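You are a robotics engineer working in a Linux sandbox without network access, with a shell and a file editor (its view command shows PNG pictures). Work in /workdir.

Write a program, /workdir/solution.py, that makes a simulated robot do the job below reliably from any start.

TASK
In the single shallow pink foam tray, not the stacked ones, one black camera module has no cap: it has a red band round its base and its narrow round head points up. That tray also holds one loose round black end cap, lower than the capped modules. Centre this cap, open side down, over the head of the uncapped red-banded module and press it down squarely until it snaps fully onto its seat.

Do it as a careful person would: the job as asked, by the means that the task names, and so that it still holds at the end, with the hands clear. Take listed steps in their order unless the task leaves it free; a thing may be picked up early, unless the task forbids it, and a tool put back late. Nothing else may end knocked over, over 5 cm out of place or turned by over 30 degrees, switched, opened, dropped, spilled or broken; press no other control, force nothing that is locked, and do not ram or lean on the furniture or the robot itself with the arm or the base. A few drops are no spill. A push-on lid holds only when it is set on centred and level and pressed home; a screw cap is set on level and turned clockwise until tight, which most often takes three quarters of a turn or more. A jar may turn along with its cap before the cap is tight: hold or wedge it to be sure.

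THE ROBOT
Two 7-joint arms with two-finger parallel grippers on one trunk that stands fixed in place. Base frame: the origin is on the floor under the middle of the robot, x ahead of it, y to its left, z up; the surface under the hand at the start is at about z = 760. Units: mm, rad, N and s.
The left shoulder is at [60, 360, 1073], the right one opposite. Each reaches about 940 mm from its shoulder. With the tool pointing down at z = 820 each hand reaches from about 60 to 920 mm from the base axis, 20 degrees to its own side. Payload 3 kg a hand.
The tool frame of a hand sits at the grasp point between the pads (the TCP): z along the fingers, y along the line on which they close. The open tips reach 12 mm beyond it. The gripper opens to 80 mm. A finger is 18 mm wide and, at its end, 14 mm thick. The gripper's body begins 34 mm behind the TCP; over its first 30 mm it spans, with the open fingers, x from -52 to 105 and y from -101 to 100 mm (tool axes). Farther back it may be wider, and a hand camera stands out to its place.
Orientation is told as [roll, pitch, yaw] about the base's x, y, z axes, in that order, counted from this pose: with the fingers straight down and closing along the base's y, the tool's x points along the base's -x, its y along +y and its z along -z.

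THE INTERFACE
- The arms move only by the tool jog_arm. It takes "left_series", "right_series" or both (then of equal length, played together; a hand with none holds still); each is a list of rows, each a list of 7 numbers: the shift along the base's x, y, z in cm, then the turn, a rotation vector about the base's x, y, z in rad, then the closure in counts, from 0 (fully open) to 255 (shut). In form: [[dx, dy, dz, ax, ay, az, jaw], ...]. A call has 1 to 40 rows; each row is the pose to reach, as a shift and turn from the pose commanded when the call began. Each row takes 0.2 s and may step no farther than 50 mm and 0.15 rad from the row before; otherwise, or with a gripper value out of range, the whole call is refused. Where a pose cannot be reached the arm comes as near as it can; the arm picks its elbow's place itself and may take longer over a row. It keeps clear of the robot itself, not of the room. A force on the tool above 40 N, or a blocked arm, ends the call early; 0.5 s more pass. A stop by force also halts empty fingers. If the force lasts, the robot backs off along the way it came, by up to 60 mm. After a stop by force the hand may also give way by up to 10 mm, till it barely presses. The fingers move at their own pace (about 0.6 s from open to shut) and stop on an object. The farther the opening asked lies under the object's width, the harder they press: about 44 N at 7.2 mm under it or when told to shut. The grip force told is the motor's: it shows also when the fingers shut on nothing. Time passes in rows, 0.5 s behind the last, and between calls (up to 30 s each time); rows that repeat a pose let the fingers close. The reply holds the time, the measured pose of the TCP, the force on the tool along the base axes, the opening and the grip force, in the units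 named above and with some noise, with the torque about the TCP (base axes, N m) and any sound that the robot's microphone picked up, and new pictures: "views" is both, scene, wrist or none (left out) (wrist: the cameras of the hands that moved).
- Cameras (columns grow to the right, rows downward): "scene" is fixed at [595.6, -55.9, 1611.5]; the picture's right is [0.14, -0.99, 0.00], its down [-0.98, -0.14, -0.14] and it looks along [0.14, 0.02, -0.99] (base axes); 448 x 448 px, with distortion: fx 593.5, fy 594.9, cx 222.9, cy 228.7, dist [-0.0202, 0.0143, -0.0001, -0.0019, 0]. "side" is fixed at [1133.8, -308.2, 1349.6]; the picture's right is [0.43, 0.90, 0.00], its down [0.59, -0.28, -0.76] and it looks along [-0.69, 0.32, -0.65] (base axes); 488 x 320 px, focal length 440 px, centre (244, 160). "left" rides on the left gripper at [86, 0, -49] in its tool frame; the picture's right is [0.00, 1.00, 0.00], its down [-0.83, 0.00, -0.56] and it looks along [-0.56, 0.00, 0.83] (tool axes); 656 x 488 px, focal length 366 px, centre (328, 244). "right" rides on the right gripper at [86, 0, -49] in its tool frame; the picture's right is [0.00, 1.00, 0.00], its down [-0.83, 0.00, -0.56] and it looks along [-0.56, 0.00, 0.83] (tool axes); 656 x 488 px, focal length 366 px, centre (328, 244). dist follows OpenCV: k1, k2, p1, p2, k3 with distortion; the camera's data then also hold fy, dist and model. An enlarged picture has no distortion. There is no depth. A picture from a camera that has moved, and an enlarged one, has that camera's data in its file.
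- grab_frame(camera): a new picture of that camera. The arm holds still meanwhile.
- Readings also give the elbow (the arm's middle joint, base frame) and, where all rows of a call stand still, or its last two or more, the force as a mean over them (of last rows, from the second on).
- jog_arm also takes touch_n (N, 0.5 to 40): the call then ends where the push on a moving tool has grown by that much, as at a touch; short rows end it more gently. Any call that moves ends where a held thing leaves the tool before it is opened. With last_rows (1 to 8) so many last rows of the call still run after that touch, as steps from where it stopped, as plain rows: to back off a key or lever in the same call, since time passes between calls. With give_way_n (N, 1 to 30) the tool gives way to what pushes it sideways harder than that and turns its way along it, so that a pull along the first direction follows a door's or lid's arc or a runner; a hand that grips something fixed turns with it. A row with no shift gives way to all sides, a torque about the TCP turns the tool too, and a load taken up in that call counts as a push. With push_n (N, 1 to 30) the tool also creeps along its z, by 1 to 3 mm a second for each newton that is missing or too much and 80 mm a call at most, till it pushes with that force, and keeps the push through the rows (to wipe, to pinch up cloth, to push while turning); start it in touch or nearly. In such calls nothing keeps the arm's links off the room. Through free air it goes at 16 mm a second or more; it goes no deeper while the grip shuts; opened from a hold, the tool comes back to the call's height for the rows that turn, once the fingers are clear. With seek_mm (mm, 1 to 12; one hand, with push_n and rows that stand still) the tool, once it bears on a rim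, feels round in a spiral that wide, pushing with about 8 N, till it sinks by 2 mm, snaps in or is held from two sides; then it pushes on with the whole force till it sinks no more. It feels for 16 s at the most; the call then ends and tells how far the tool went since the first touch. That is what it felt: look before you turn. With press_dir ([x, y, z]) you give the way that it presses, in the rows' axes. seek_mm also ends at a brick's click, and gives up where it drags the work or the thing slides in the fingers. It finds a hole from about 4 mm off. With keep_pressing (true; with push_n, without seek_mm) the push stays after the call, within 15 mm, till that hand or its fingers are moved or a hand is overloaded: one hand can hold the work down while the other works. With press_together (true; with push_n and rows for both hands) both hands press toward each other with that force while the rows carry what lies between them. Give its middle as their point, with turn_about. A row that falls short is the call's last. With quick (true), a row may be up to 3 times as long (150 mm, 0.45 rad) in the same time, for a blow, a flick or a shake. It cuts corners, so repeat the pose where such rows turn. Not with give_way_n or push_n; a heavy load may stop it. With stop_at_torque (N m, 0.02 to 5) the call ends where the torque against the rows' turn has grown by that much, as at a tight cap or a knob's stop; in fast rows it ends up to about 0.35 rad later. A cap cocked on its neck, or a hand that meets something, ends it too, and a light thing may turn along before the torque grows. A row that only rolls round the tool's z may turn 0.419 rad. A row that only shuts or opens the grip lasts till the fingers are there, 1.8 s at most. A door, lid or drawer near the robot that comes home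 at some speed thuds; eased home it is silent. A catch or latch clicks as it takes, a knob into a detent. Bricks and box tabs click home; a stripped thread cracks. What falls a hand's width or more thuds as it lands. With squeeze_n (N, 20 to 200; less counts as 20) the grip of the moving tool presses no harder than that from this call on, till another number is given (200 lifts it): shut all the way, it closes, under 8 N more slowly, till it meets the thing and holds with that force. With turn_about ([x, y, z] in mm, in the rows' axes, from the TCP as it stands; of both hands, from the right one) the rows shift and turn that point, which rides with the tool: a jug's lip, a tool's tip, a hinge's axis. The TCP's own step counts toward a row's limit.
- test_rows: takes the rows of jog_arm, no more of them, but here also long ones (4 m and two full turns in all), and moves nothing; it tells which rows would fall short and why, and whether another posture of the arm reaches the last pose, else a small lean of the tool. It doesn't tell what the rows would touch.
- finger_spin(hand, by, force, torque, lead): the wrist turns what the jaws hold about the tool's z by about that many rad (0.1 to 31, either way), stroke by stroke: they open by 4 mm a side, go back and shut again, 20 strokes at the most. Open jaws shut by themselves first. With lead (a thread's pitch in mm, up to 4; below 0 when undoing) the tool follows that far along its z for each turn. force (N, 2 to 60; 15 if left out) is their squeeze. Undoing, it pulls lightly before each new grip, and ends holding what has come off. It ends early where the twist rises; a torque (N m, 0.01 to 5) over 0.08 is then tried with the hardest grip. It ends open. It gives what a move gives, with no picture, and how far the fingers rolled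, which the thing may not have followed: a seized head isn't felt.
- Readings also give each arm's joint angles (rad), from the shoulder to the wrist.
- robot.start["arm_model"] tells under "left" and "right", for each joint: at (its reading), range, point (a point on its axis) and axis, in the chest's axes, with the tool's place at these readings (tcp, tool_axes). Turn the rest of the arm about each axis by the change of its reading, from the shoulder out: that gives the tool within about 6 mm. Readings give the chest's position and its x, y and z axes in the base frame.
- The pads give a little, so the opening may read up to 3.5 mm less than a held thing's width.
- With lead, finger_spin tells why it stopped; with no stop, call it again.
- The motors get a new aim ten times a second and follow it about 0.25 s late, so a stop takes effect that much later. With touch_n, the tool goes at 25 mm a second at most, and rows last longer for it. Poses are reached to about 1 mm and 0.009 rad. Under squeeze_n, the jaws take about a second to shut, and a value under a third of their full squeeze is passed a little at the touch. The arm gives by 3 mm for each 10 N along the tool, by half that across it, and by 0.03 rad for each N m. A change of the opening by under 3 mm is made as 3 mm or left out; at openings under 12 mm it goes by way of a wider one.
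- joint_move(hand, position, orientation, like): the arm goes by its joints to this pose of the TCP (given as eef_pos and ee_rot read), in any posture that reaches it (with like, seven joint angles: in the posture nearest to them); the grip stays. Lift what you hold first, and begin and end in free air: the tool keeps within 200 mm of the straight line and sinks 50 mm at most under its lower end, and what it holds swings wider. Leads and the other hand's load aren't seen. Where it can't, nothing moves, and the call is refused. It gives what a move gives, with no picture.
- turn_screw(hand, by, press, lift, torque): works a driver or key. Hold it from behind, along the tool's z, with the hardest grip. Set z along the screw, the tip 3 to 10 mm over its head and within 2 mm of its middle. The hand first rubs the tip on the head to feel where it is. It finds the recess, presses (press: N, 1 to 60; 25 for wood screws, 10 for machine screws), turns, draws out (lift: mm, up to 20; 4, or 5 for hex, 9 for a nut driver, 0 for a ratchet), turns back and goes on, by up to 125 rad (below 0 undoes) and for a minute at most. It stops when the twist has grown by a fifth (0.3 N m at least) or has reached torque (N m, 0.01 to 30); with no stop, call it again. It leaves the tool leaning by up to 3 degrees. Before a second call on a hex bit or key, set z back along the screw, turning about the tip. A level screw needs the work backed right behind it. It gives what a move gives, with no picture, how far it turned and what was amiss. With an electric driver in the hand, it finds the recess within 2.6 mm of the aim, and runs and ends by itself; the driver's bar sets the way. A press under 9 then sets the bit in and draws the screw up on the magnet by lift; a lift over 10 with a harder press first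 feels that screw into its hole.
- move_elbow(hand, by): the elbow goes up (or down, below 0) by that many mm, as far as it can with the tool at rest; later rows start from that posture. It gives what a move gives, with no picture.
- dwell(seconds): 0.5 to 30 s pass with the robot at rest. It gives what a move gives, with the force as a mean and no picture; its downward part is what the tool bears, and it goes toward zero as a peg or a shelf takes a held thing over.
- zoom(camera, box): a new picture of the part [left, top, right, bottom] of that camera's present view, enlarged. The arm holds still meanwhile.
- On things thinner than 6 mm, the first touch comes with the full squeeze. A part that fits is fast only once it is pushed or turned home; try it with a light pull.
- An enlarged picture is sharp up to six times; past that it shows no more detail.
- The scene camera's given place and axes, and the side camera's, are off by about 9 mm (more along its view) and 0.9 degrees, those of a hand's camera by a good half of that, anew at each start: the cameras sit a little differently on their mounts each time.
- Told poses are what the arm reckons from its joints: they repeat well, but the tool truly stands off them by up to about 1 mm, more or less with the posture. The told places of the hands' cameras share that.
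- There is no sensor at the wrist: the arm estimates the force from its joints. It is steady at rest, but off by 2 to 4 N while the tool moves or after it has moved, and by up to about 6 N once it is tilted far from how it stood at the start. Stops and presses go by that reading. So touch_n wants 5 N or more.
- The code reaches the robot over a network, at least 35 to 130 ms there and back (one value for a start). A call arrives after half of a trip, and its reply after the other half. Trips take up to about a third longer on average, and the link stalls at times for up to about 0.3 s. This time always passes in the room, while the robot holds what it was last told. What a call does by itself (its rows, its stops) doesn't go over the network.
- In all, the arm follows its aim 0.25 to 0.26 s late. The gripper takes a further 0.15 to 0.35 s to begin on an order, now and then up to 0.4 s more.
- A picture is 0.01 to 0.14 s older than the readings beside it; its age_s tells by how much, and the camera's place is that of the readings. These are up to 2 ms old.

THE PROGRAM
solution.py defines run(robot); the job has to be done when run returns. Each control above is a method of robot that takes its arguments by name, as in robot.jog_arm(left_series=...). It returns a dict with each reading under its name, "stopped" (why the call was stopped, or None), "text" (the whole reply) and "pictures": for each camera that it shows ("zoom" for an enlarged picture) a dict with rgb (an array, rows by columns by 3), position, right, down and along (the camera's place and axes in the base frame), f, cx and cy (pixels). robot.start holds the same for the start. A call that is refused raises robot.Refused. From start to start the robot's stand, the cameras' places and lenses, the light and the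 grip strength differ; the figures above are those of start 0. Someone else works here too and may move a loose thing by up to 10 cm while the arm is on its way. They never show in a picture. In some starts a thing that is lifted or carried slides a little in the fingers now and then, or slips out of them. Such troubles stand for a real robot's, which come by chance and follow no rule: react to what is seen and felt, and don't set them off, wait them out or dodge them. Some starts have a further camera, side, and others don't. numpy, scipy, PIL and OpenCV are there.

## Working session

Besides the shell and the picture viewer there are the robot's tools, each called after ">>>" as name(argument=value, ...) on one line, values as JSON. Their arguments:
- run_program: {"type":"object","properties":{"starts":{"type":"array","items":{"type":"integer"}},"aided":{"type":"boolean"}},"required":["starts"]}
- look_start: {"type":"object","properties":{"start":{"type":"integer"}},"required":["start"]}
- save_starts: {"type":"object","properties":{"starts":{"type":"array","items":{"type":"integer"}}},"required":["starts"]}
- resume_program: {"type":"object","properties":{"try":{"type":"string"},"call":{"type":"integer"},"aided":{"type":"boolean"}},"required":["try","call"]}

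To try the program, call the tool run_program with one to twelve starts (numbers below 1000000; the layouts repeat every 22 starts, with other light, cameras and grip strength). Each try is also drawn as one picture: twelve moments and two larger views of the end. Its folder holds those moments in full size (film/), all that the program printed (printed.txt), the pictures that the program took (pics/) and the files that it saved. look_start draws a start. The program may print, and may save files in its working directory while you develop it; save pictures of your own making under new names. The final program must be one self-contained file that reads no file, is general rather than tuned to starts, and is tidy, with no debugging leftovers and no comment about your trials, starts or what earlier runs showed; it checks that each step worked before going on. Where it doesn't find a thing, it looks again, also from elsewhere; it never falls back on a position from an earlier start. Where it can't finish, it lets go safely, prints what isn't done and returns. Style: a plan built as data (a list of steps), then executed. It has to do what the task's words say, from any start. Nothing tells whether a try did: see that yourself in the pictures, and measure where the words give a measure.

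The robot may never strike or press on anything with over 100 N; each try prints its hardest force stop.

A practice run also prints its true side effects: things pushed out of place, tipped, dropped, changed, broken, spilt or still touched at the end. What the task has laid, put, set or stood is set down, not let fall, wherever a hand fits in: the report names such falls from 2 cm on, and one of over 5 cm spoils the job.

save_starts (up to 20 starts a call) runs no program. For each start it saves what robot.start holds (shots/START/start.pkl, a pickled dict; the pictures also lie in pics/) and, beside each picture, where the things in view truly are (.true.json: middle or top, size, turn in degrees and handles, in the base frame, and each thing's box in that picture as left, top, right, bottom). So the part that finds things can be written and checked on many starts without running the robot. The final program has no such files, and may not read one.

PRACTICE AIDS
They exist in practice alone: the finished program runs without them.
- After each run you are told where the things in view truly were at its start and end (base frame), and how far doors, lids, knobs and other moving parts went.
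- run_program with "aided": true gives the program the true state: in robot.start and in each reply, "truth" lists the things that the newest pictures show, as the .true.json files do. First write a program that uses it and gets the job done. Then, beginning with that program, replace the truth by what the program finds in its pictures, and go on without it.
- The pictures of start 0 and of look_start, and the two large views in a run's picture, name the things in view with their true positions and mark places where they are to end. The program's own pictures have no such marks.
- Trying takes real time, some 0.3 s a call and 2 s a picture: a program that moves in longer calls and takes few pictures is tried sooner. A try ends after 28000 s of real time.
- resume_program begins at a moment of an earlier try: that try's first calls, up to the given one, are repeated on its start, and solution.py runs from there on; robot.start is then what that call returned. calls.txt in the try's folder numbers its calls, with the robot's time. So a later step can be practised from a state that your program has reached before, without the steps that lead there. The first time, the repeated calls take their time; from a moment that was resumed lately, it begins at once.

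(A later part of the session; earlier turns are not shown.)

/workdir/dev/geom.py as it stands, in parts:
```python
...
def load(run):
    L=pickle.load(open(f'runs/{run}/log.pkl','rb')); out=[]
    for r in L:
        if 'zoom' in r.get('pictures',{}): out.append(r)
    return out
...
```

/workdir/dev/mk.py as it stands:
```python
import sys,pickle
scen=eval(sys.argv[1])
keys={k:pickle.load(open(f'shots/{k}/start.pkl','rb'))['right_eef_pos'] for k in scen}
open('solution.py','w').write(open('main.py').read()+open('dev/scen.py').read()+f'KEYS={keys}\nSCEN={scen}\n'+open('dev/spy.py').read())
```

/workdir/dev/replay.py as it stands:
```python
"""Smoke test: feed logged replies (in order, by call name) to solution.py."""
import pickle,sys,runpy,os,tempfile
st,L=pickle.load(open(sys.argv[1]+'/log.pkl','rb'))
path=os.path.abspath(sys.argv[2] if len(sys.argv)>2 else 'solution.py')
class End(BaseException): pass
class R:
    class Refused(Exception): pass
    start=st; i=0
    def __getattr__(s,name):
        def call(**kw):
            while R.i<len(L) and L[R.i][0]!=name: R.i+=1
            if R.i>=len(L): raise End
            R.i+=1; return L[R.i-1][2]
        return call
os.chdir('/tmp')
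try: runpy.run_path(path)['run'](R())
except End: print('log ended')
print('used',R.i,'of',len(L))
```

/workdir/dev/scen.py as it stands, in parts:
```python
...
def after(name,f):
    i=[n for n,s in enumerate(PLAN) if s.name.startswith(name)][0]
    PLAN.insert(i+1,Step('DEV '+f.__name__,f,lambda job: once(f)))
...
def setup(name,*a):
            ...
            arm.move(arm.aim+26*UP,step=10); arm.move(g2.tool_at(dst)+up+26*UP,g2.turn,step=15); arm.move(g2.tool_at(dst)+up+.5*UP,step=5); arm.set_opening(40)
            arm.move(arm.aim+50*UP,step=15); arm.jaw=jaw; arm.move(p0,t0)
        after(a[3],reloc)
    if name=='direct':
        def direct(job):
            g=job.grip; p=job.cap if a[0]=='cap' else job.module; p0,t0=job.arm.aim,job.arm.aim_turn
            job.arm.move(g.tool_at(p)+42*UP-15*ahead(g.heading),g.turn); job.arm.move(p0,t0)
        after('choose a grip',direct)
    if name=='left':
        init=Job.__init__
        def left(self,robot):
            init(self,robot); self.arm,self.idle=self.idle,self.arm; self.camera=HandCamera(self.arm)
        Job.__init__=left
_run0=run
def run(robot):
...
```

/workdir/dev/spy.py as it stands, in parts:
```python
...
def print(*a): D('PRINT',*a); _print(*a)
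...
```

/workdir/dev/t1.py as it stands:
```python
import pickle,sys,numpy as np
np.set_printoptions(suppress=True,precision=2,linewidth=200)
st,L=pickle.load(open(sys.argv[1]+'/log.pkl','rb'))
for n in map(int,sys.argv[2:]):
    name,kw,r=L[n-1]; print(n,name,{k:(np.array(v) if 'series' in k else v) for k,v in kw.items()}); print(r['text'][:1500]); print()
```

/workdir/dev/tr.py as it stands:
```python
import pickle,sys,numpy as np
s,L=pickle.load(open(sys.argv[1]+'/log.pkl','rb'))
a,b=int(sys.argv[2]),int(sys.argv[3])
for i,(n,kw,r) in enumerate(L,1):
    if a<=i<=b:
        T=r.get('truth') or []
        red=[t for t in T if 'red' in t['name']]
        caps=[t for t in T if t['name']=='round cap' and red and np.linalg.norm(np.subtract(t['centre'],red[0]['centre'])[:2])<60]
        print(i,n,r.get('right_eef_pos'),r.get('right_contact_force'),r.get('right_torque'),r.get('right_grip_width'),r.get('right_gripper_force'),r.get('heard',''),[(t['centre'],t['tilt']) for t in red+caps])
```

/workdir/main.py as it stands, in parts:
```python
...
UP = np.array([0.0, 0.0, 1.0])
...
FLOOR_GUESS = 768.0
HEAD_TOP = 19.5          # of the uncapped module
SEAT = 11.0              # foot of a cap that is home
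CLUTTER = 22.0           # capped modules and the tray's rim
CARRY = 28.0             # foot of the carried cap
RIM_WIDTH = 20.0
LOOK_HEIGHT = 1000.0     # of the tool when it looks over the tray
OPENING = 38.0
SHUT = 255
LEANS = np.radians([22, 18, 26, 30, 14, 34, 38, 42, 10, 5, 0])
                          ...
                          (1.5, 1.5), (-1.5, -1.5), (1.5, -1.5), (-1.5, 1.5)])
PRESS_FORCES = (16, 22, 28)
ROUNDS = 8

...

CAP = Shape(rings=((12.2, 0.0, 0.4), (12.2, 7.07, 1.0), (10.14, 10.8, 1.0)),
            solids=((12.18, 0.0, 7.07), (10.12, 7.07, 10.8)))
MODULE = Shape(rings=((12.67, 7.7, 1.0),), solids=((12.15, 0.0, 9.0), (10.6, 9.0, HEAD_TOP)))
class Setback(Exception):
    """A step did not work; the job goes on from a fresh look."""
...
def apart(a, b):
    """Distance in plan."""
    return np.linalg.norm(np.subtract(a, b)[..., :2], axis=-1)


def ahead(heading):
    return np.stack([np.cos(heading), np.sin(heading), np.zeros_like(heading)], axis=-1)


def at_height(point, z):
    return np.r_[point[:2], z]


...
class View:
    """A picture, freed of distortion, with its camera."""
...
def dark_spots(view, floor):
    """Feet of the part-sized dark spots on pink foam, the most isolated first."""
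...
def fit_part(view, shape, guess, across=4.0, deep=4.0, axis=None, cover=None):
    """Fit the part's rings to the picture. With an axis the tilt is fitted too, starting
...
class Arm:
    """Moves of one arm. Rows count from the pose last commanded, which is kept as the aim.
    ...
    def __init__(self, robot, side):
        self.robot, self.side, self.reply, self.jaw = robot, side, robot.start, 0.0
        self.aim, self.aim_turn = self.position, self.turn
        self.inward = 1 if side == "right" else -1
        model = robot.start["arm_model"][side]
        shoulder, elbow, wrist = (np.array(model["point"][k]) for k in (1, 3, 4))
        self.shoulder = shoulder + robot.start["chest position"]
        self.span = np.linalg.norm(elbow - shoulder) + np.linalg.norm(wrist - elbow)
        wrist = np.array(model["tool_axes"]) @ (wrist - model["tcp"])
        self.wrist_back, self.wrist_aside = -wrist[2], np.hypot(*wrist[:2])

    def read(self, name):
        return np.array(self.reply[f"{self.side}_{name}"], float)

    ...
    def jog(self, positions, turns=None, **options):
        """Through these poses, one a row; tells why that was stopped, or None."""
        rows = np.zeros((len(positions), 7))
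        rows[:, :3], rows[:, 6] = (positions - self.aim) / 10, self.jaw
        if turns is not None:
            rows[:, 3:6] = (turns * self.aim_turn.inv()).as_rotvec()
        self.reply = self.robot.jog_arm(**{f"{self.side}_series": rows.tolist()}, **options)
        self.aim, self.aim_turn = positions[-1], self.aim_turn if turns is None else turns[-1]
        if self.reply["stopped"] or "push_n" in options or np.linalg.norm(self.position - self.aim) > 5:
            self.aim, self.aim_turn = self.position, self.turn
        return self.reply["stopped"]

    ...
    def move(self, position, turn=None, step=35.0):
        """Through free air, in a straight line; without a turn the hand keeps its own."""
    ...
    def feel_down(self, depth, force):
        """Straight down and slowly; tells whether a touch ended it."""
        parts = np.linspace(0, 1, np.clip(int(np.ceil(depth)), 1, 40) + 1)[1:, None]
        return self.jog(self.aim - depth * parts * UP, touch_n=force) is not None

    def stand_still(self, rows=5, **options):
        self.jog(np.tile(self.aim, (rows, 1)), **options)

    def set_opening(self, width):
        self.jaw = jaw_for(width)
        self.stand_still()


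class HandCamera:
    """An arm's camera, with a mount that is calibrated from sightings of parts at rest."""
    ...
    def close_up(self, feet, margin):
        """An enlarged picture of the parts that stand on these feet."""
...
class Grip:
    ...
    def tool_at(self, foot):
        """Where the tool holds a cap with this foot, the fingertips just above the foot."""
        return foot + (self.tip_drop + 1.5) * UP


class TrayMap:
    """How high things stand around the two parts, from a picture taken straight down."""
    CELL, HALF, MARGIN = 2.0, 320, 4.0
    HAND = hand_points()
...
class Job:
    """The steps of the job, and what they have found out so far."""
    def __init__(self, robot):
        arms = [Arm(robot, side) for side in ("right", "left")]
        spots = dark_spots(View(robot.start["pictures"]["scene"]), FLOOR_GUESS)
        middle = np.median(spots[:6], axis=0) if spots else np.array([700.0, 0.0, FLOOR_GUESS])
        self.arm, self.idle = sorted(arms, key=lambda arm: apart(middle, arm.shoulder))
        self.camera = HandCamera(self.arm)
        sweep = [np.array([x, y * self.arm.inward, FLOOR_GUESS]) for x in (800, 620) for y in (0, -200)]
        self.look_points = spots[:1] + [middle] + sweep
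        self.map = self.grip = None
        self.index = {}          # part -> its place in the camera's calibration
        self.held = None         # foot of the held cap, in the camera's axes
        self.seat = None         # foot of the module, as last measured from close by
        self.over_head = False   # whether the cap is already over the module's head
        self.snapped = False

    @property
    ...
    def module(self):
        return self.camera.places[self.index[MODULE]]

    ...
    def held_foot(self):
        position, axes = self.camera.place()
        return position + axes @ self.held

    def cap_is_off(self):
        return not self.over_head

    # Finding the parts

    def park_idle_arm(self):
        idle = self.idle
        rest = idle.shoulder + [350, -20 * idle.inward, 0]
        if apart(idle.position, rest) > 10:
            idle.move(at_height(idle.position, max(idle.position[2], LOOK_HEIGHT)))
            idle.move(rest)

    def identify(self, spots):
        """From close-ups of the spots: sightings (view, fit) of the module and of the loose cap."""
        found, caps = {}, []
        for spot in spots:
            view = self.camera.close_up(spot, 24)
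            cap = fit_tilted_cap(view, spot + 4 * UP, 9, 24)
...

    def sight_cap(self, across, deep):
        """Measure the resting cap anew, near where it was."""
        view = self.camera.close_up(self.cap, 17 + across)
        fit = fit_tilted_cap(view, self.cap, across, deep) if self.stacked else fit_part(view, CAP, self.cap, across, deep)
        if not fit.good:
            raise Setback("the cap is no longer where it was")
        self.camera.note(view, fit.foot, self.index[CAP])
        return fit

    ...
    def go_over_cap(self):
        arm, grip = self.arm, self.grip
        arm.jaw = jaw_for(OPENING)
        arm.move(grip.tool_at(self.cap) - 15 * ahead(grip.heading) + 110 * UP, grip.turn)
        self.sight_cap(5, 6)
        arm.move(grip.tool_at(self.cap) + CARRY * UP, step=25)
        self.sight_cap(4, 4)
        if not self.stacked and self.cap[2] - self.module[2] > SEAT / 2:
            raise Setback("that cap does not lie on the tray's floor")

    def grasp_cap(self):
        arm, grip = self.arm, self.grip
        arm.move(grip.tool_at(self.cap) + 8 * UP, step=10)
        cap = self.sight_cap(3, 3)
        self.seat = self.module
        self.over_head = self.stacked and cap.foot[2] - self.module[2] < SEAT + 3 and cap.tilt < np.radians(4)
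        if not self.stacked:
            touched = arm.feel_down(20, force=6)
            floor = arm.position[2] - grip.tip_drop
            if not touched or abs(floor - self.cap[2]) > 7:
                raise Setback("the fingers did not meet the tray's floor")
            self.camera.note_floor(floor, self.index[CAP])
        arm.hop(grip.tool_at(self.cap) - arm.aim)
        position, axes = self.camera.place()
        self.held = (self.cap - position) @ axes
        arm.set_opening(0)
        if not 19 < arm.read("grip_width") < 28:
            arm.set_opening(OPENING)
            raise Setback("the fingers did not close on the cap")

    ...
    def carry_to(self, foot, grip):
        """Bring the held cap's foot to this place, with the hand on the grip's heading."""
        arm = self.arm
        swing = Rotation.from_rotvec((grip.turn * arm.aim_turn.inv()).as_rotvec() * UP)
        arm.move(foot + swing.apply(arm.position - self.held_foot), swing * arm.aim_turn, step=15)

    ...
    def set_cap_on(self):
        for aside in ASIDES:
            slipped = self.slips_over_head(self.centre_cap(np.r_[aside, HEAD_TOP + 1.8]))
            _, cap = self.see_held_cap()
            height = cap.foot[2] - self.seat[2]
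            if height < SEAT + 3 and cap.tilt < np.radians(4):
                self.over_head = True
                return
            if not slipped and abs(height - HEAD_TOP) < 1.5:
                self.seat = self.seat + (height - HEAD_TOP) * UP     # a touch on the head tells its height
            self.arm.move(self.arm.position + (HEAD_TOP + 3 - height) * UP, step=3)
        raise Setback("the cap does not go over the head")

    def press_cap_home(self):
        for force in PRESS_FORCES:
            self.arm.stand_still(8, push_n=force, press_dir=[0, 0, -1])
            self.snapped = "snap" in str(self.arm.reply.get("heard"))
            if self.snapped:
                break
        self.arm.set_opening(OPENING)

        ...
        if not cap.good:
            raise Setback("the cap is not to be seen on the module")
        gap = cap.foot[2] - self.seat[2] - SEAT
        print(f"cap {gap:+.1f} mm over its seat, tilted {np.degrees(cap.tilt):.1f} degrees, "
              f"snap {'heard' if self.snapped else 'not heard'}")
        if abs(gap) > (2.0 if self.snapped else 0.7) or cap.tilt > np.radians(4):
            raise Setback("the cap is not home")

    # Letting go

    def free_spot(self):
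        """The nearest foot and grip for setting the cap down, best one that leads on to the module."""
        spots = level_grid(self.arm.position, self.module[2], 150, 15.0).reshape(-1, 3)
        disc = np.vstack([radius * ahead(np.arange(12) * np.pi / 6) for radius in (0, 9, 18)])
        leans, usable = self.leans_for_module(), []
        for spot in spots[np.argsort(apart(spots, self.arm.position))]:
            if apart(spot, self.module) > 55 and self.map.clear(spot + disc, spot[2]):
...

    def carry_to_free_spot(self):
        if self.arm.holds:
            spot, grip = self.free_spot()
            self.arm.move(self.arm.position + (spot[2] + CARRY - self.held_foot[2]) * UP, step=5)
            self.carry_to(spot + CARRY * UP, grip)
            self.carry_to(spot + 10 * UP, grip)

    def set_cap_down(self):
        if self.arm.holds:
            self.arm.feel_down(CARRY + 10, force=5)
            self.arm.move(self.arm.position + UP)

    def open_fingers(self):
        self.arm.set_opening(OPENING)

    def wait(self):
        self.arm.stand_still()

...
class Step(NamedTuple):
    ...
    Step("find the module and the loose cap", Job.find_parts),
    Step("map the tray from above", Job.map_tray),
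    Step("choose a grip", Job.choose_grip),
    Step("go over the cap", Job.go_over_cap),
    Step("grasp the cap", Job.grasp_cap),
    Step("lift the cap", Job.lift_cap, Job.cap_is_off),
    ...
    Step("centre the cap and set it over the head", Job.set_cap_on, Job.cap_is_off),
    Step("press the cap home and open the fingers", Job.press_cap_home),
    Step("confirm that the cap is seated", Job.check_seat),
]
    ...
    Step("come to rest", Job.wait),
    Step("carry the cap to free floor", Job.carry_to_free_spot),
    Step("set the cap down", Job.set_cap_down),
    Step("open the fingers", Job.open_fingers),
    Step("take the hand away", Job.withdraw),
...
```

```bash
cd /workdir; python dev/tr.py runs/019_start3 20 27 | cut -c1-200; grep -E "STEP|PRINT" runs/019_start3/detail.txt | sed -n 7,16p | cut -c1-160; python dev/t1.py runs/019_start3 23 | grep -vE "left_|chest|joint|elbow" | cut -c1-300 | head -30; python - <<'E'
import pickle,glob
for d in sorted(glob.glob('runs/01[3-9]_*')):
    try: s,L=pickle.load(open(d+'/log.pkl','rb'))
    except Exception: continue
    if L: print(d[5:],max(r.get('right_gripper_force',0) for n,k,r in L),[(i+1,r['heard'],k.get('push_n')) for i,(n,k,r) in enumerate(L) if r.get('heard')])
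E
```

```text
20 jog_arm [799.0, -10.8, 784.2] [0.4, 1.4, 0.7] [-0.09, 0.1, -0.1] 24.8 36.9  [([790.0, -100.0, 778.0], 0)]
21 jog_arm [798.7, -10.1, 811.6] [1.1, 1.1, 0.3] [-0.11, 0.22, -0.11] 24.8 37.4  [([790.0, -100.0, 778.0], 0)]
22 zoom None None None None None  [([790.0, -100.0, 778.0], 0)]
23 jog_arm [784.0, -54.8, 811.6] [1.1, 1.6, 0.9] [-0.06, 0.26, -0.3] 0.0 26.9  [([790.0, -100.0, 778.0], 0)]
24 jog_arm [784.0, -55.1, 811.5] [1.5, 1.7, 0.0] [-0.05, 0.28, -0.22] 0.0 26.7  [([790.0, -100.0, 778.0], 0)]
25 jog_arm [784.0, -55.1, 811.5] [1.3, 1.7, -0.2] [-0.05, 0.25, -0.22] 37.9 0.0  [([790.0, -100.0, 778.0], 0)]
26 jog_arm [784.2, -55.6, 836.7] [0.1, 0.7, -0.7] [0.04, 0.13, -0.2] 37.9 0.1  [([790.0, -100.0, 778.0], 0)]
27 jog_arm [748.1, -70.5, 939.3] [0.7, 1.5, -0.2] [-0.06, 0.18, -0.27] 37.9 0.0  [([790.0, -100.0, 778.0], 0)]
STEP grasp the cap [25. 22.] [([790.0, -100.0, 778.0], 0), ([800.0, -10.0, 774.0], 0)]
STEP lift the cap [25. 22.] [([790.0, -100.0, 778.0], 0), ([800.0, -10.0, 774.0], 1)]
STEP carry the cap to the module [25. 22.] [([790.0, -100.0, 778.0], 0), ([800.0, -10.0, 801.0], 1)]
PRINT could not carry the cap to the module: a move was stopped (stopped in row 4 (right hand): the held thing left the tool; the commanded pose is now the meas
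STEP come to rest [25. 22.] [([790.0, -100.0, 778.0], 0), ([794.0, -29.0, 774.0], 0)]
STEP carry the cap to free floor [25. 22.] [([790.0, -100.0, 778.0], 0), ([794.0, -29.0, 774.0], 0)]
STEP set the cap down [25. 22.] [([790.0, -100.0, 778.0], 0), ([794.0, -29.0, 774.0], 0)]
STEP open the fingers [25. 22.] [([790.0, -100.0, 778.0], 0), ([794.0, -29.0, 774.0], 0)]
STEP take the hand away [25. 22.] [([790.0, -100.0, 778.0], 0), ([794.0, -29.0, 774.0], 0)]
STEP park the idle arm [25. 22.] [([790.0, -100.0, 778.0], 0), ([794.0, -29.0, 774.0], 0)]
23 jog_arm {'right_series': array([[ -0.48,  -1.42,  -0.01,   0.  ,   0.  ,  -0.01, 255.  ],
       [ -0.96,  -2.83,  -0.02,   0.  ,   0.  ,  -0.03, 255.  ],
       [ -1.44,  -4.25,  -0.04,   0.  ,   0.  ,  -0.04, 255.  ],
       [ -1.92,  -5.66,  -0.05,   0.  ,   0.  ,  -0.06, 255.  ],
       [ -2.4 ,  -7.08,  -0.06,  -0.  ,   0.  ,  -0.07, 255.  ],
       [ -2.88,  -8.5 ,  -0.07,  -0.  ,   0.  ,  -0.08, 255.  ],
       [ -3.36,  -9.91,  -0.09,  -0.  ,   0.  ,  -0.1 , 255.  ],
       [ -3.36,  -9.91,  -0.09,  -0.  ,   0.  ,  -0.1 , 255.  ],
       [ -3.36,  -9.91,  -0.09,  -0.  ,   0.  ,  -0.1 , 255.  ]])}
time: 34.4
right_eef_pos: [784.0, -54.8, 811.6]
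right_ee_rot: [0.0, 0.384, -2.744]
right_contact_force: [1.1, 1.6, 0.9]
right_torque: [-0.06, 0.26, -0.3]
right_grip_width: 0.0
right_gripper_force: 26.9
stopped in row 4 (right hand): the held thing left the tool; the commanded pose is now the measured one

014_start2 23.6 [(52, 'snap', 16)]
014_start4 26.2 [(42, 'snap', 16)]
015_start10 34.4 [(42, 'snap', 16)]
015_start11 0.2 [(44, 'snap', 16)]
015_start6 30.7 [(40, 'snap', 16)]
015_start7 41.1 [(42, 'snap', 16)]
015_start8 26.8 [(36, 'snap', 16)]
015_start9 0.2 [(54, 'snap', 16)]
016_start0 44.4 [(67, 'snap', 16)]
016_start2 23.4 [(44, 'snap', 16)]
016_start9 0.3 [(46, 'snap', 16)]
017_start0 44.4 []
017_start2 23.5 [(64, 'snap', 16)]
017_start5 33.8 []
017_start9 0.2 [(52, 'snap', 16)]
018_start2 23.6 [(40, 'snap', 16)]
018_start4 26.4 [(44, 'snap', 16)]
018_start5 33.7 [(114, 'snap', 16)]
019_start0 44.7 [(73, 'snap', 16)]
019_start1 32.7 [(64, 'snap', 16)]
019_start2 23.6 [(100, 'snap', 16)]
019_start3 37.5 [(124, 'snap', 16)]
019_start4 26.5 [(38, 'snap', 16), (180, 'pop', None), (204, 'snap', 16)]
019_start5 33.4 [(91, 'snap', 16)]
```

```bash
cd /workdir; for s in 9 11; do grep -E "STEP|PRINT" runs/015_start$s/detail.txt | sed -n 2,9p | cut -c1-160; done; python - <<'E'
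import pickle,numpy as np,importlib.util
import main as m
np.set_printoptions(suppress=True)
for k in range(20):
    s=pickle.load(open(f'shots/{k}/start.pkl','rb'))
    sp=m.dark_spots(m.View(s['pictures']['scene']),768)
    import json,glob
    T=json.load(open(glob.glob(f'shots/{k}/pics/*scene*.true.json')[0]))
    T=T if isinstance(T,list) else T.get('things',T)
    red=[t for t in T if 'red' in t['name']]
    print(k,np.round(s['right_eef_pos']),np.round(s['left_eef_pos']),len(sp),np.median(sp[:6],axis=0).round()[:2],[tuple(p[:2].round().astype(int).tolist()) for p in sp[:6]],red and red[0].get('centre'))
E
```

```text
STEP find the module and the loose cap None [([740.0, -50.0, 778.0], 0), ([750.0, 40.0, 774.0], 0)]
STEP map the tray from above None [([740.0, -50.0, 778.0], 0), ([750.0, 40.0, 774.0], 0)]
STEP choose a grip None [([740.0, -50.0, 778.0], 0), ([750.0, 40.0, 774.0], 0)]
STEP go over the cap [-25.  22.] [([740.0, -50.0, 778.0], 0), ([750.0, 40.0, 774.0], 0)]
STEP grasp the cap [-25.  22.] [([740.0, -50.0, 778.0], 0), ([750.0, 40.0, 774.0], 0)]
STEP lift the cap [-25.  22.] [([740.0, -50.0, 778.0], 0), ([750.0, 40.0, 774.0], 0)]
STEP carry the cap to the module [-25.  22.] [([740.0, -50.0, 778.0], 0), ([749.0, 40.0, 802.0], 0)]
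STEP centre the cap and set it over the head [-31.  22.] [([740.0, -50.0, 778.0], 0), ([720.0, -36.0, 801.0], 0)]
STEP find the module and the loose cap None [([790.0, -50.0, 778.0], 0), ([800.0, 40.0, 774.0], 0)]
STEP map the tray from above None [([790.0, -50.0, 778.0], 0), ([800.0, 40.0, 774.0], 0)]
STEP choose a grip None [([790.0, -50.0, 778.0], 0), ([800.0, 40.0, 774.0], 0)]
STEP go over the cap [-23.  22.] [([790.0, -50.0, 778.0], 0), ([800.0, 40.0, 774.0], 0)]
STEP grasp the cap [-23.  22.] [([790.0, -50.0, 778.0], 0), ([800.0, 40.0, 774.0], 0)]
STEP lift the cap [-23.  22.] [([790.0, -50.0, 778.0], 0), ([800.0, 39.0, 775.0], 1)]
STEP carry the cap to the module [-23.  22.] [([790.0, -50.0, 778.0], 0), ([800.0, 40.0, 802.0], 1)]
STEP centre the cap and set it over the head [-29.  22.] [([790.0, -50.0, 778.0], 0), ([770.0, -39.0, 801.0], 1)]
0 [ 536. -225. 1002.] [609. 168. 967.] 13 [ 793. -210.] [(794, -98), (804, -8), (792, -250), (802, -206), (760, -248), (768, -214)] [790.0, -100.0, 778.0]
1 [ 549. -286. 1011.] [ 488.  254. 1003.] 7 [ 750. -168.] [(750, -54), (760, 36), (758, -164), (750, -208), (718, -206), (724, -172)] [740.0, -50.0, 778.0]
2 [ 581. -297. 1055.] [ 493.  235. 1058.] 2 [803. -17.] [(798, -60), (808, 26)] [790.0, -50.0, 778.0]
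3 [ 479. -294.  985.] [ 631.  245. 1014.] 7 [ 807. -216.] [(808, -106), (818, -18), (816, -212), (806, -256), (782, -220), (776, -254)] [790.0, -100.0, 778.0]
4 [ 489. -168.  994.] [ 578.  285. 1004.] 9 [763. -93.] [(758, -36), (766, 54), (760, -190), (768, -144), (1062, -42), (728, -188)] [740.0, -50.0, 778.0]
5 [ 582. -296. 1012.] [ 554.  284. 1042.] 17 [812.  -3.] [(804, -48), (812, 42), (838, 386), (928, 388), (804, -200), (812, -154)] [790.0, -50.0, 778.0]
6 [ 468. -213. 1066.] [ 523.  147. 1015.] 7 [ 807. -208.] [(808, -96), (818, -4), (816, -204), (806, -250), (774, -250), (782, -212)] [790.0, -100.0, 778.0]
7 [ 525. -173. 1027.] [514. 193. 966.] 11 [ 729. -186.] [(728, -72), (736, 16), (740, -182), (730, -224), (706, -190), (700, -226)] [740.0, -50.0, 778.0]
8 [ 608. -213. 1009.] [501. 202. 967.] 6 [ 769. -148.] [(770, -38), (780, 50), (776, -144), (768, -190), (736, -188), (744, -152)] [790.0, -50.0, 778.0]
9 [ 620. -264. 1016.] [ 601.  300. 1025.] 11 [761. 173.] [(748, -62), (758, 28), (764, 368), (764, 384), (802, 318), (744, -220)] [740.0, -50.0, 778.0]
10 [ 477. -242. 1004.] [ 609.  304. 1065.] 10 [ 803. -180.] [(804, -64), (814, 26), (812, -176), (802, -222), (770, -220), (778, -184)] [790.0, -50.0, 778.0]
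11 [ 583. -308. 1001.] [ 641.  235. 1004.] 13 [916. 158.] [(774, -54), (784, 36), (1048, 280), (1064, 280), (1080, 280), (776, -208)] [790.0, -50.0, 778.0]
12 [ 617. -298. 1050.] [ 531.  286. 1028.] 11 [ 783. -174.] [(784, -60), (794, 30), (790, -170), (782, -214), (750, -212), (756, -178)] [790.0, -50.0, 778.0]
13 [ 568. -300. 1007.] [542. 275. 989.] 6 [ 787. -164.] [(788, -52), (800, 36), (796, -160), (762, -168), (754, -204), (786, -206)] [790.0, -50.0, 778.0]
14 [ 569. -314. 1012.] [ 466.  231. 1036.] 3 [800.  38.] [(790, -50), (800, 38), (1008, 94)] [790.0, -50.0, 778.0]
15 [ 482. -230.  987.] [538. 196. 998.] 7 [ 774. -170.] [(774, -56), (784, 34), (782, -166), (774, -210), (742, -208), (748, -174)] [790.0, -50.0, 778.0]
16 [ 482. -236.  969.] [ 490.  223. 1039.] 5 [ 800. -182.] [(800, -74), (810, 16), (772, -192), (764, -228), (804, -182)] [790.0, -50.0, 778.0]
17 [ 592. -214. 1000.] [ 564.  290. 1011.] 9 [788. -51.] [(780, -46), (788, 44), (1082, -56), (780, -200), (788, -154), (1112, 114)] [790.0, -50.0, 778.0]
18 [ 532. -282. 1005.] [524. 198. 973.] 7 [ 784. -169.] [(784, -54), (794, 36), (792, -166), (784, -210), (758, -172), (752, -208)] [790.0, -50.0, 778.0]
19 [ 540. -300. 1040.] [ 639.  198. 1023.] 6 [ 791. -173.] [(794, -58), (806, 32), (800, -170), (788, -214), (758, -212), (766, -176)] [790.0, -50.0, 778.0]
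```

```bash
cd /workdir; cp main.py dev/main_v1.py; python - <<'E'
s=open('main.py').read()
def rep(a,b):
    global s
    assert s.count(a)==1,(s.count(a),a)
    s=s.replace(a,b)
rep('''SEAT = 11.0              # foot of a cap that is home
''','''SEAT = 11.0              # foot of a cap that is home
CAP_HEIGHT = 10.8
''')
rep('''PRESS_FORCES = (16, 22, 28)
''','''HELD_PRESS = 16          # with more, the cap would slide in the fingers
FINGERTIP_PRESSES = (20, 28)
''')
rep('''(10.14, 10.8, 1.0)),
            solids=((12.18, 0.0, 7.07), (10.12, 7.07, 10.8)))''','''(10.14, CAP_HEIGHT, 1.0)),
            solids=((12.18, 0.0, 7.07), (10.12, 7.07, CAP_HEIGHT)))''')
rep('''        self.aim, self.aim_turn = self.position, self.turn
        self.inward =''','''        self.aim, self.aim_turn, self.heard = self.position, self.turn, ""
        self.inward =''')
rep('''        self.aim, self.aim_turn = positions[-1], self.aim_turn if turns is None else turns[-1]
''','''        self.heard += str(self.reply.get("heard") or "")
        self.aim, self.aim_turn = positions[-1], self.aim_turn if turns is None else turns[-1]
''')
rep('''    def set_opening(self, width):''','''    def press_down(self, force):
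        self.stand_still(8, push_n=force, press_dir=[0, 0, -1])

    def set_opening(self, width):''')
rep('''        return foot + (self.tip_drop + 1.5) * UP
''','''        return foot + (self.tip_drop + 1.5) * UP

    def tips_at(self, point):
        """Where the tool is when the lowest edge of the fingertips is at this point."""
        return point + self.tip_drop * UP - (12 * np.sin(self.lean) - 9 * np.cos(self.lean)) * ahead(self.heading)
''')
rep('''        arms = [Arm(robot, side) for side in ("right", "left")]
        spots = dark_spots(View(robot.start["pictures"]["scene"]), FLOOR_GUESS)
        middle = np.median(spots[:6], axis=0) if spots else np.array([700.0, 0.0, FLOOR_GUESS])
        self.arm, self.idle = sorted(arms, key=lambda arm: apart(middle, arm.shoulder))
        self.camera = HandCamera(self.arm)
        sweep = [np.array([x, y * self.arm.inward, FLOOR_GUESS]) for x in (800, 620) for y in (0, -200)]
        self.look_points = spots[:1] + [middle] + sweep
        self.map = self.grip = None
        self.index = {}          # part -> its place in the camera's calibration
        self.held = None         # foot of the held cap, in the camera's axes
        self.seat = None         # foot of the module, as last measured from close by
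        self.over_head = False   # whether the cap is already over the module's head
        self.snapped = False
''','''        self.arms = [Arm(robot, side) for side in ("right", "left")]
        self.arm = self.idle = self.camera = self.look_points = self.map = self.grip = None
        self.index = {}          # part -> its place in the camera's calibration
        self.held = None         # foot of the held cap, in the camera's axes
        self.seat = None         # foot of the module, as last measured from close by
        self.over_head = False   # whether the cap is already over the module's head
        spots = dark_spots(View(robot.start["pictures"]["scene"]), FLOOR_GUESS)
        self.take_nearer_arm(spots[:2] or [np.array([700.0, 0.0, FLOOR_GUESS])])
''')
rep('''    def cap_is_off(self):
        return not self.over_head

    # Finding the parts
''','''    def cap_is_off(self):
        return not self.over_head

    def cap_is_held(self):
        return self.arm.holds

    def no_snap_heard(self):
        return "snap" not in self.arm.heard

    # Finding the parts

    def take_nearer_arm(self, spots):
        self.arm, self.idle = sorted(self.arms, key=lambda arm: apart(spots, arm.shoulder).max())
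        self.camera, self.index = HandCamera(self.arm), {}
        sweep = [np.array([x, y * self.arm.inward, FLOOR_GUESS]) for x in (800, 620) for y in (0, -200)]
        self.look_points = [np.mean(spots, axis=0)] + sweep
''')
rep('''    def sight_cap(self, across, deep):''','''    def check_arm(self):
        parts = [self.cap, self.module]
        way, other_way = (apart(parts, arm.shoulder).max() for arm in (self.arm, self.idle))
        if way > max(other_way + 10, EASY_REACH):
            self.take_nearer_arm(parts)
            raise Setback("the other arm is nearer to them")

    def sight_cap(self, across, deep):''')
rep('''OPENING = 38.0
''','''EASY_REACH = 865.0       # from the shoulder, in plan
OPENING = 38.0
''')
rep('''        self.sight_cap(4, 4)
        if not self.stacked and self.cap[2] - self.module[2] > SEAT / 2:
            raise Setback("that cap does not lie on the tray's floor")
''','''        cap, self.seat = self.sight_cap(4, 4), self.module
        self.over_head = self.stacked and self.lies_over_head(cap)
        if not self.stacked and self.cap[2] - self.module[2] > SEAT / 2:
            raise Setback("that cap does not lie on the tray's floor")
''')
rep('''        cap = self.sight_cap(3, 3)
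        self.seat = self.module
        self.over_head = self.stacked and cap.foot[2] - self.module[2] < SEAT + 3 and cap.tilt < np.radians(4)
''','''        self.sight_cap(3, 3)
''')
rep('''            if height < SEAT + 3 and cap.tilt < np.radians(4):
''','''            if self.lies_over_head(cap):
''')
rep('''    def no_snap_heard(self):
        return "snap" not in self.arm.heard
''','''    def no_snap_heard(self):
        return "snap" not in self.arm.heard

    def lies_over_head(self, cap):
        return cap.foot[2] - self.seat[2] < SEAT + 3 and cap.tilt < np.radians(4)
''')
a=s.index('    def press_cap_home(self):'); b=s.index('    # Letting go')
s=s[:a]+'''    # Pressing it home

    def press_held_cap(self):
        self.arm.press_down(HELD_PRESS)
        self.arm.set_opening(OPENING)

    def see_cap_on_module(self):
        """Raise the hand clear of the cap, and fit that."""
        home = self.seat + SEAT * UP
        self.arm.move(at_height(self.arm.position, self.grip.tool_at(home)[2] + 22))
        cap = fit_part(self.camera.close_up([self.seat, home], 22), CAP, home, 7, 5, axis=UP)
        if not cap.good or not self.lies_over_head(cap):
            raise Setback("the cap does not lie squarely over the head")
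        return cap

    def press_with_fingertips(self):
        arm, cap = self.arm, self.see_cap_on_module()
        arm.set_opening(0)
        arm.move(self.grip.tips_at(cap.foot + (CAP_HEIGHT + 4) * UP), step=5)
        if not arm.feel_down(9, force=6):
            raise Setback("the fingertips did not meet the cap")
        for force in FINGERTIP_PRESSES:
            if self.no_snap_heard():
                arm.press_down(force)

    def check_seat(self):
        cap = self.see_cap_on_module()
        gap = cap.foot[2] - self.seat[2] - SEAT
        print(f"cap {gap:+.1f} mm over its seat, tilted {np.degrees(cap.tilt):.1f} degrees, "
              f"{'no snap' if self.no_snap_heard() else 'snap'} heard")
        if gap > 0.8:
            self.arm.heard = ""
            raise Setback("the cap is not home")

'''+s[b:]
a=s.index('    def carry_to_free_spot(self):'); b=s.index('    def wait(self):')
s=s[:a]+'''    def carry_to_free_spot(self):
        spot, grip = self.free_spot()
        self.arm.move(self.arm.position + (spot[2] + CARRY - self.held_foot[2]) * UP, step=5)
        self.carry_to(spot + CARRY * UP, grip)
        self.carry_to(spot + 10 * UP, grip)

    def set_cap_down(self):
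        self.arm.feel_down(CARRY + 10, force=5)
        self.arm.move(self.arm.position + UP)

    def open_fingers(self):
        self.arm.set_opening(OPENING)

'''+s[b:]
rep('''    Step("map the tray from above"''','''    Step("keep to this arm", Job.check_arm),
    Step("map the tray from above"''')
rep('''Job.grasp_cap),''','''Job.grasp_cap, Job.cap_is_off),''')
rep('''    Step("press the cap home and open the fingers", Job.press_cap_home),
''','''    Step("press the cap home and open the fingers", Job.press_held_cap, Job.cap_is_held),
    Step("press the cap home with the fingertips", Job.press_with_fingertips, Job.no_snap_heard),
''')
rep('Job.carry_to_free_spot),','Job.carry_to_free_spot, Job.cap_is_held),')
rep('Job.set_cap_down),','Job.set_cap_down, Job.cap_is_held),')
rep('Job.open_fingers),','Job.open_fingers, Job.cap_is_held),')
open('main.py','w').write(s)
E
grep -n "HandCamera" -A12 main.py | sed -n 1,20p
```

```text
391:class HandCamera:
392-    """An arm's camera, with a mount that is calibrated from sightings of parts at rest."""
393-
394-    def __init__(self, arm):
395-        self.arm, self.mount, self.sightings, self.places = arm, np.zeros(6), [], []
396-        self.floor, self.floor_doubt, self.on_floor = FLOOR_GUESS, 4.0, []
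397-        picture = arm.robot.start["pictures"][arm.side]
398-        position, axes = told_place(picture)
399-        self.offset = arm.turn.inv().apply(position - arm.position)
400-        self.axes = arm.turn.inv().as_matrix() @ axes
401-        self.f, self.centre = picture["f"], np.array([picture["cx"], picture["cy"]])
402-        self.size = np.array(picture["rgb"].shape[1::-1])
403-
--
577:        self.camera, self.index = HandCamera(self.arm), {}
578-        sweep = [np.array([x, y * self.arm.inward, FLOOR_GUESS]) for x in (800, 620) for y in (0, -200)]
579-        self.look_points = [np.mean(spots, axis=0)] + sweep
580-
581-    def park_idle_arm(self):
582-        idle = self.idle
```

```bash
cd /workdir; python - <<'E'
s=open('main.py').read()
def rep(a,b):
    global s
    assert s.count(a)==1,(s.count(a),a)
    s=s.replace(a,b)
rep('''        self.arms = [Arm(robot, side) for side in ("right", "left")]
''','''        self.cameras = [HandCamera(Arm(robot, side)) for side in ("right", "left")]
''')
rep('''        self.arm, self.idle = sorted(self.arms, key=lambda arm: apart(spots, arm.shoulder).max())
        self.camera, self.index = HandCamera(self.arm), {}
''','''        self.camera, other = sorted(self.cameras, key=lambda camera: apart(spots, camera.arm.shoulder).max())
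        self.arm, self.idle, self.index = self.camera.arm, other.arm, {}
''')
open('main.py','w').write(s)
s=open('dev/scen.py').read()
a=s.index("    if name=='left':"); b=s.index("_run0=run")
s=s[:a]+'''    if name=='arm':
        init=Job.__init__
        def arm(self,robot):
            init(self,robot); p=self.look_points; self.take_nearer_arm([np.r_[700,a[0]*300,768]]); self.look_points=p
        Job.__init__=arm
    if name=='weak2':
        def weak2(job): job.arm.set_opening(OPENING)
        after('centre the cap',weak2)
    if name=='deaf':
        def deaf(job): job.arm.heard=''
        after('press the cap',deaf)
'''+s[b:]
open('dev/scen.py','w').write(s)
E
cp main.py /tmp/m.py; python dev/replay.py runs/018_start2 /tmp/m.py | tail -3;  python dev/mk.py "{0:('deaf',),1:('weak2',),2:[('arm',-1),('reloc','cap',66,55,'choose a grip')],4:('weak',)}"
```

```text
could not find the module and the loose cap: the arm fell short of its aim
log ended
used 48 of 48
```

>>> run_program(starts=[0,1,2,4], aided=true)

```text
start 0: the program ran to its end; ended at 436 s after 386 calls; force stops 0; side effects: none; picture: runs/020_start0/film.png
truly, at the start (base frame, mm): red-banded reject module middle [790.0, -100.0, 778.0], turned -90.0 degrees; round cap middle [757.0, -251.0, 785.0], turned 80.0 degrees; round cap middle [764.0, -216.0, 785.0], turned -150.0 degrees; camera module middle [757.0, -251.0, 778.0], turned 80.0 degrees; camera module middle [764.0, -216.0, 778.0], turned -150.0 degrees; round cap middle [800.0, -10.0, 774.0], turned -90.0 degrees; round cap middle [789.0, -253.0, 785.0], turned -140.0 degrees; round cap middle [798.0, -208.0, 785.0], turned -145.0 degrees; camera module middle [789.0, -253.0, 778.0], turned -140.0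 degrees; camera module middle [798.0, -208.0, 778.0], turned -145.0 degrees; camera module middle [878.0, -336.0, 823.0], turned -97.0 degrees; camera module middle [878.0, -369.0, 823.0], turned -81.0 degrees; foam stacking tray middle [960.0, 377.0, 918.0], turned -90.0 degrees; foam channel tray middle [959.0, 392.0, 953.0], turned -88.0 degrees; foam stacking tray middle [931.0, 359.0, 782.0], turned -88.0 degrees; foam stacking tray middle [964.0, 374.0, 872.0], turned -91.0 degrees
truly, at the end (base frame, mm): red-banded reject module middle [795.0, -95.0, 778.0], turned -89.0 degrees; round cap middle [795.0, -95.0, 785.0], turned -95.0 degrees; round cap middle [801.0, -206.0, 785.0], turned -145.0 degrees; round cap middle [767.0, -214.0, 785.0], turned -150.0 degrees; camera module middle [801.0, -206.0, 778.0], turned -145.0 degrees; camera module middle [767.0, -214.0, 778.0], turned -150.0 degrees; round cap middle [760.0, -249.0, 785.0], turned 80.0 degrees; round cap middle [792.0, -251.0, 785.0], turned -140.0 degrees; camera module middle [760.0, -249.0, 778.0], turned 80.0 degrees; camera module middle [792.0, -251.0, 778.0], turned -140.0 degrees; foam work tray middle [934.0, -100.0, 774.0], turned -90.0 degrees; camera module middle [878.0, -336.0, 823.0], turned -97.0 degrees; camera module middle [912.0, -336.0, 823.0], turned -93.0 degrees; camera module middle [945.0, -336.0, 823.0], turned -93.0 degrees; camera module middle [979.0, -337.0, 823.0], turned -90.0 degrees; round cap middle [1049.0, -258.0, 785.0], turned -165.0 degrees
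scenario ('deaf',)
could not confirm that the cap is seated: the arm fell short of its aim
could not confirm that the cap is seated: the arm fell short of its aim
could not confirm that the cap is seated: the arm fell short of its aim
could not confirm that the cap is seated: the arm fell short of its aim
could not confirm that the cap is seated: the arm fell short of its aim
could not confirm that the cap is seated: the arm fell short of its aim
could not confirm that the cap is seated: the arm fell short of its aim
could not confirm that the cap is seated: the arm fell short of its aim
not done: the cap is not known to be snapped onto the red-banded module

start 1: the program ran to its end; ended at 556 s after 439 calls; force stops 0; side effects: none; picture: runs/020_start1/film.png
truly, at the start (base frame, mm): red-banded reject module middle [740.0, -50.0, 778.0], turned -90.0 degrees; round cap middle [707.0, -201.0, 785.0], turned 80.0 degrees; camera module middle [707.0, -201.0, 778.0], turned 80.0 degrees; round cap middle [714.0, -166.0, 785.0], turned -150.0 degrees; round cap middle [739.0, -203.0, 785.0], turned -140.0 degrees; camera module middle [714.0, -166.0, 778.0], turned -150.0 degrees; camera module middle [739.0, -203.0, 778.0], turned -140.0 degrees; round cap middle [748.0, -158.0, 785.0], turned -145.0 degrees; camera module middle [748.0, -158.0, 778.0], turned -145.0 degrees; camera module middle [828.0, -286.0, 823.0], turned -97.0 degrees; camera module middle [828.0, -319.0, 823.0], turned -81.0 degrees; camera module middle [827.0, -353.0, 823.0], turned -88.0 degrees; camera module middle [826.0, -386.0, 823.0], turned -84.0 degrees; camera module middle [827.0, -420.0, 823.0], turned -87.0 degrees; camera module middle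 [862.0, -286.0, 823.0], turned -93.0 degrees; camera module middle [861.0, -319.0, 823.0], turned -90.0 degrees
truly, at the end (base frame, mm): red-banded reject module middle [744.0, -46.0, 778.0], turned -90.0 degrees; round cap middle [744.0, -46.0, 786.0], turned -96.0 degrees; round cap middle [750.0, -156.0, 785.0], turned -145.0 degrees; round cap middle [716.0, -164.0, 785.0], turned -150.0 degrees; camera module middle [750.0, -156.0, 778.0], turned -145.0 degrees; camera module middle [716.0, -164.0, 778.0], turned -150.0 degrees; round cap middle [709.0, -199.0, 785.0], turned 80.0 degrees; round cap middle [741.0, -201.0, 785.0], turned -140.0 degrees; camera module middle [709.0, -199.0, 778.0], turned 80.0 degrees; camera module middle [741.0, -201.0, 778.0], turned -140.0 degrees; foam work tray middle [883.0, -49.0, 774.0], turned -90.0 degrees; camera module middle [828.0, -286.0, 823.0], turned -97.0 degrees; camera module middle [862.0, -286.0, 823.0], turned -93.0 degrees; camera module middle [828.0, -319.0, 823.0], turned -81.0 degrees; round cap middle [998.0, -208.0, 785.0], turned -165.0 degrees; camera module middle [998.0, -208.0, 778.0], turned -165.0 degrees
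scenario ('weak2',)
cap +1.3 mm over its seat, tilted 0.3 degrees, snap heard
could not confirm that the cap is seated: the cap is not home
could not confirm that the cap is seated: the arm fell short of its aim
could not confirm that the cap is seated: the arm fell short of its aim
could not confirm that the cap is seated: the arm fell short of its aim
could not confirm that the cap is seated: the arm fell short of its aim
could not confirm that the cap is seated: the arm fell short of its aim
could not confirm that the cap is seated: the arm fell short of its aim
could not confirm that the cap is seated: the arm fell short of its aim
not done: the cap is not known to be snapped onto the red-banded module

start 2: the program crashed; ended at 30 s after 18 calls; force stops 0; side effects: reject module/cap is still touched; picture: runs/020_start2/film.png
truly, at the start (base frame, mm): red-banded reject module middle [790.0, -50.0, 778.0], turned -90.0 degrees; round cap middle [757.0, -201.0, 785.0], turned 80.0 degrees; camera module middle [757.0, -201.0, 778.0], turned 80.0 degrees; round cap middle [764.0, -166.0, 785.0], turned -150.0 degrees; round cap middle [789.0, -203.0, 785.0], turned -140.0 degrees; camera module middle [764.0, -166.0, 778.0], turned -150.0 degrees; camera module middle [789.0, -203.0, 778.0], turned -140.0 degrees; round cap middle [798.0, -158.0, 785.0], turned -145.0 degrees; camera module middle [878.0, -286.0, 823.0], turned -97.0 degrees; camera module middle [878.0, -319.0, 823.0], turned -81.0 degrees; camera module middle [798.0, -158.0, 778.0], turned -145.0 degrees; camera module middle [877.0, -353.0, 823.0], turned -88.0 degrees; camera module middle [876.0, -386.0, 823.0], turned -84.0 degrees; camera module middle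 [877.0, -420.0, 823.0], turned -87.0 degrees; camera module middle [911.0, -319.0, 823.0], turned -90.0 degrees; camera module middle [912.0, -286.0, 823.0], turned -93.0 degrees
truly, at the end (base frame, mm): red-banded reject module middle [790.0, -50.0, 778.0], turned -90.0 degrees; round cap middle [850.0, 81.0, 798.0], turned -90.0 degrees; foam work tray middle [930.0, -51.0, 774.0], turned -90.0 degrees; round cap middle [1041.0, 110.0, 785.0], turned -160.0 degrees; camera module middle [1041.0, 110.0, 778.0], turned -160.0 degrees; round cap middle [1068.0, 110.0, 785.0], turned 160.0 degrees; round cap middle [798.0, -158.0, 785.0], turned -145.0 degrees; camera module middle [798.0, -158.0, 778.0], turned -145.0 degrees; round cap middle [1094.0, 111.0, 785.0], turned -170.0 degrees; round cap middle [764.0, -166.0, 785.0], turned -150.0 degrees; camera module middle [764.0, -166.0, 778.0], turned -150.0 degrees; round cap middle [1121.0, 107.0, 785.0], turned 170.0 degrees; round cap middle [1090.0, -60.0, 785.0], turned 160.0 degrees; camera module middle [1090.0, -60.0, 778.0], turned 160.0 degrees; round cap middle [789.0, -203.0, 785.0], turned -140.0 degrees; camera module middle [789.0, -203.0, 778.0], turned -140.0 degrees
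scenario [('arm', -1), ('reloc', 'cap', 66, 55, 'choose a grip')]
could not DEV reloc: the arm fell short of its aim
Traceback (most recent call last):
  File "solution.py", line 1057, in run
    try: _run(Spy(robot))
         ~~~~^^^^^^^^^^^^
  File "solution.py", line 1007, in run
    _run0(robot)
    ~~~~~^^^^^^^
  File "solution.py", line 927, in run
    works(step)
    ~~~~~^^^^^^
  File "solution.py", line 918, in works
    step.action(job)
    ~~~~~~~~~~~^^^^^
  File "solution.py", line 1047, in g
    def g(job): D('STEP',n,job.grip and np.degrees([job.grip.heading,job.grip.lean]).round(0),truth(job.arm.robot)); f(job)
                                                                                                                     ~^^^^^
  File "solution.py", line 858, in carry_to_free_spot
    self.arm.move(self.arm.position + (spot[2] + CARRY - self.held_foot[2]) * UP, step=5)
                                                         ^^^^^^^^^^^^^^
  File "solution.py", line 559, in held_foot
    return position + axes @ self.held
                      ~~~~~^~~~~~~~~~~
ValueError: matmul: Input operand 1 does not have enough dimensions (has 0, gufunc core with signature (n?,k),(k,m?)->(n?,m?) requires 1)

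start 4: the program ran to its end; ended at 419 s after 274 calls; force stops 0; side effects: none; picture: runs/020_start4/film.png
truly, at the start (base frame, mm): red-banded reject module middle [740.0, -50.0, 778.0], turned -90.0 degrees; round cap middle [707.0, -201.0, 785.0], turned 80.0 degrees; round cap middle [714.0, -166.0, 785.0], turned -150.0 degrees; camera module middle [707.0, -201.0, 778.0], turned 80.0 degrees; camera module middle [714.0, -166.0, 778.0], turned -150.0 degrees; round cap middle [739.0, -203.0, 785.0], turned -140.0 degrees; round cap middle [748.0, -158.0, 785.0], turned -145.0 degrees; camera module middle [739.0, -203.0, 778.0], turned -140.0 degrees; camera module middle [748.0, -158.0, 778.0], turned -145.0 degrees; foam channel tray middle [909.0, 442.0, 953.0], turned -88.0 degrees; foam stacking tray middle [910.0, 427.0, 918.0], turned -90.0 degrees; round cap middle [750.0, 40.0, 774.0], turned -90.0 degrees; foam stacking tray middle [914.0, 424.0, 872.0], turned -91.0 degrees; camera module middle [828.0, -286.0, 823.0], turned -97.0 degrees; foam stacking tray middle [881.0, 409.0, 782.0], turned -88.0 degrees; foam stacking tray middle [910.0, 420.0, 827.0], turned -90.0 degrees
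truly, at the end (base frame, mm): red-banded reject module middle [743.0, -53.0, 778.0], turned -90.0 degrees; round cap middle [743.0, -53.0, 786.0], turned -96.0 degrees; round cap middle [751.0, -160.0, 785.0], turned -145.0 degrees; round cap middle [717.0, -168.0, 785.0], turned -150.0 degrees; camera module middle [751.0, -160.0, 778.0], turned -145.0 degrees; camera module middle [717.0, -168.0, 778.0], turned -150.0 degrees; round cap middle [710.0, -203.0, 785.0], turned 80.0 degrees; round cap middle [742.0, -205.0, 785.0], turned -140.0 degrees; camera module middle [710.0, -203.0, 778.0], turned 80.0 degrees; camera module middle [742.0, -205.0, 778.0], turned -140.0 degrees; foam work tray middle [883.0, -53.0, 774.0], turned -90.0 degrees; camera module middle [828.0, -286.0, 823.0], turned -97.0 degrees; camera module middle [862.0, -286.0, 823.0], turned -93.0 degrees; camera module middle [828.0, -319.0, 823.0], turned -81.0 degrees; camera module middle [895.0, -286.0, 823.0], turned -93.0 degrees; camera module middle [861.0, -319.0, 823.0], turned -90.0 degrees
scenario ('weak',)
cap +1.5 mm over its seat, tilted 0.2 degrees, snap heard
could not DEV weak: the cap is not home
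could not confirm that the cap is seated: the arm fell short of its aim
could not confirm that the cap is seated: the arm fell short of its aim
could not confirm that the cap is seated: the arm fell short of its aim
could not confirm that the cap is seated: the arm fell short of its aim
could not confirm that the cap is seated: the arm fell short of its aim
could not confirm that the cap is seated: the arm fell short of its aim
could not confirm that the cap is seated: the arm fell short of its aim
not done: the cap is not known to be snapped onto the red-banded module
```

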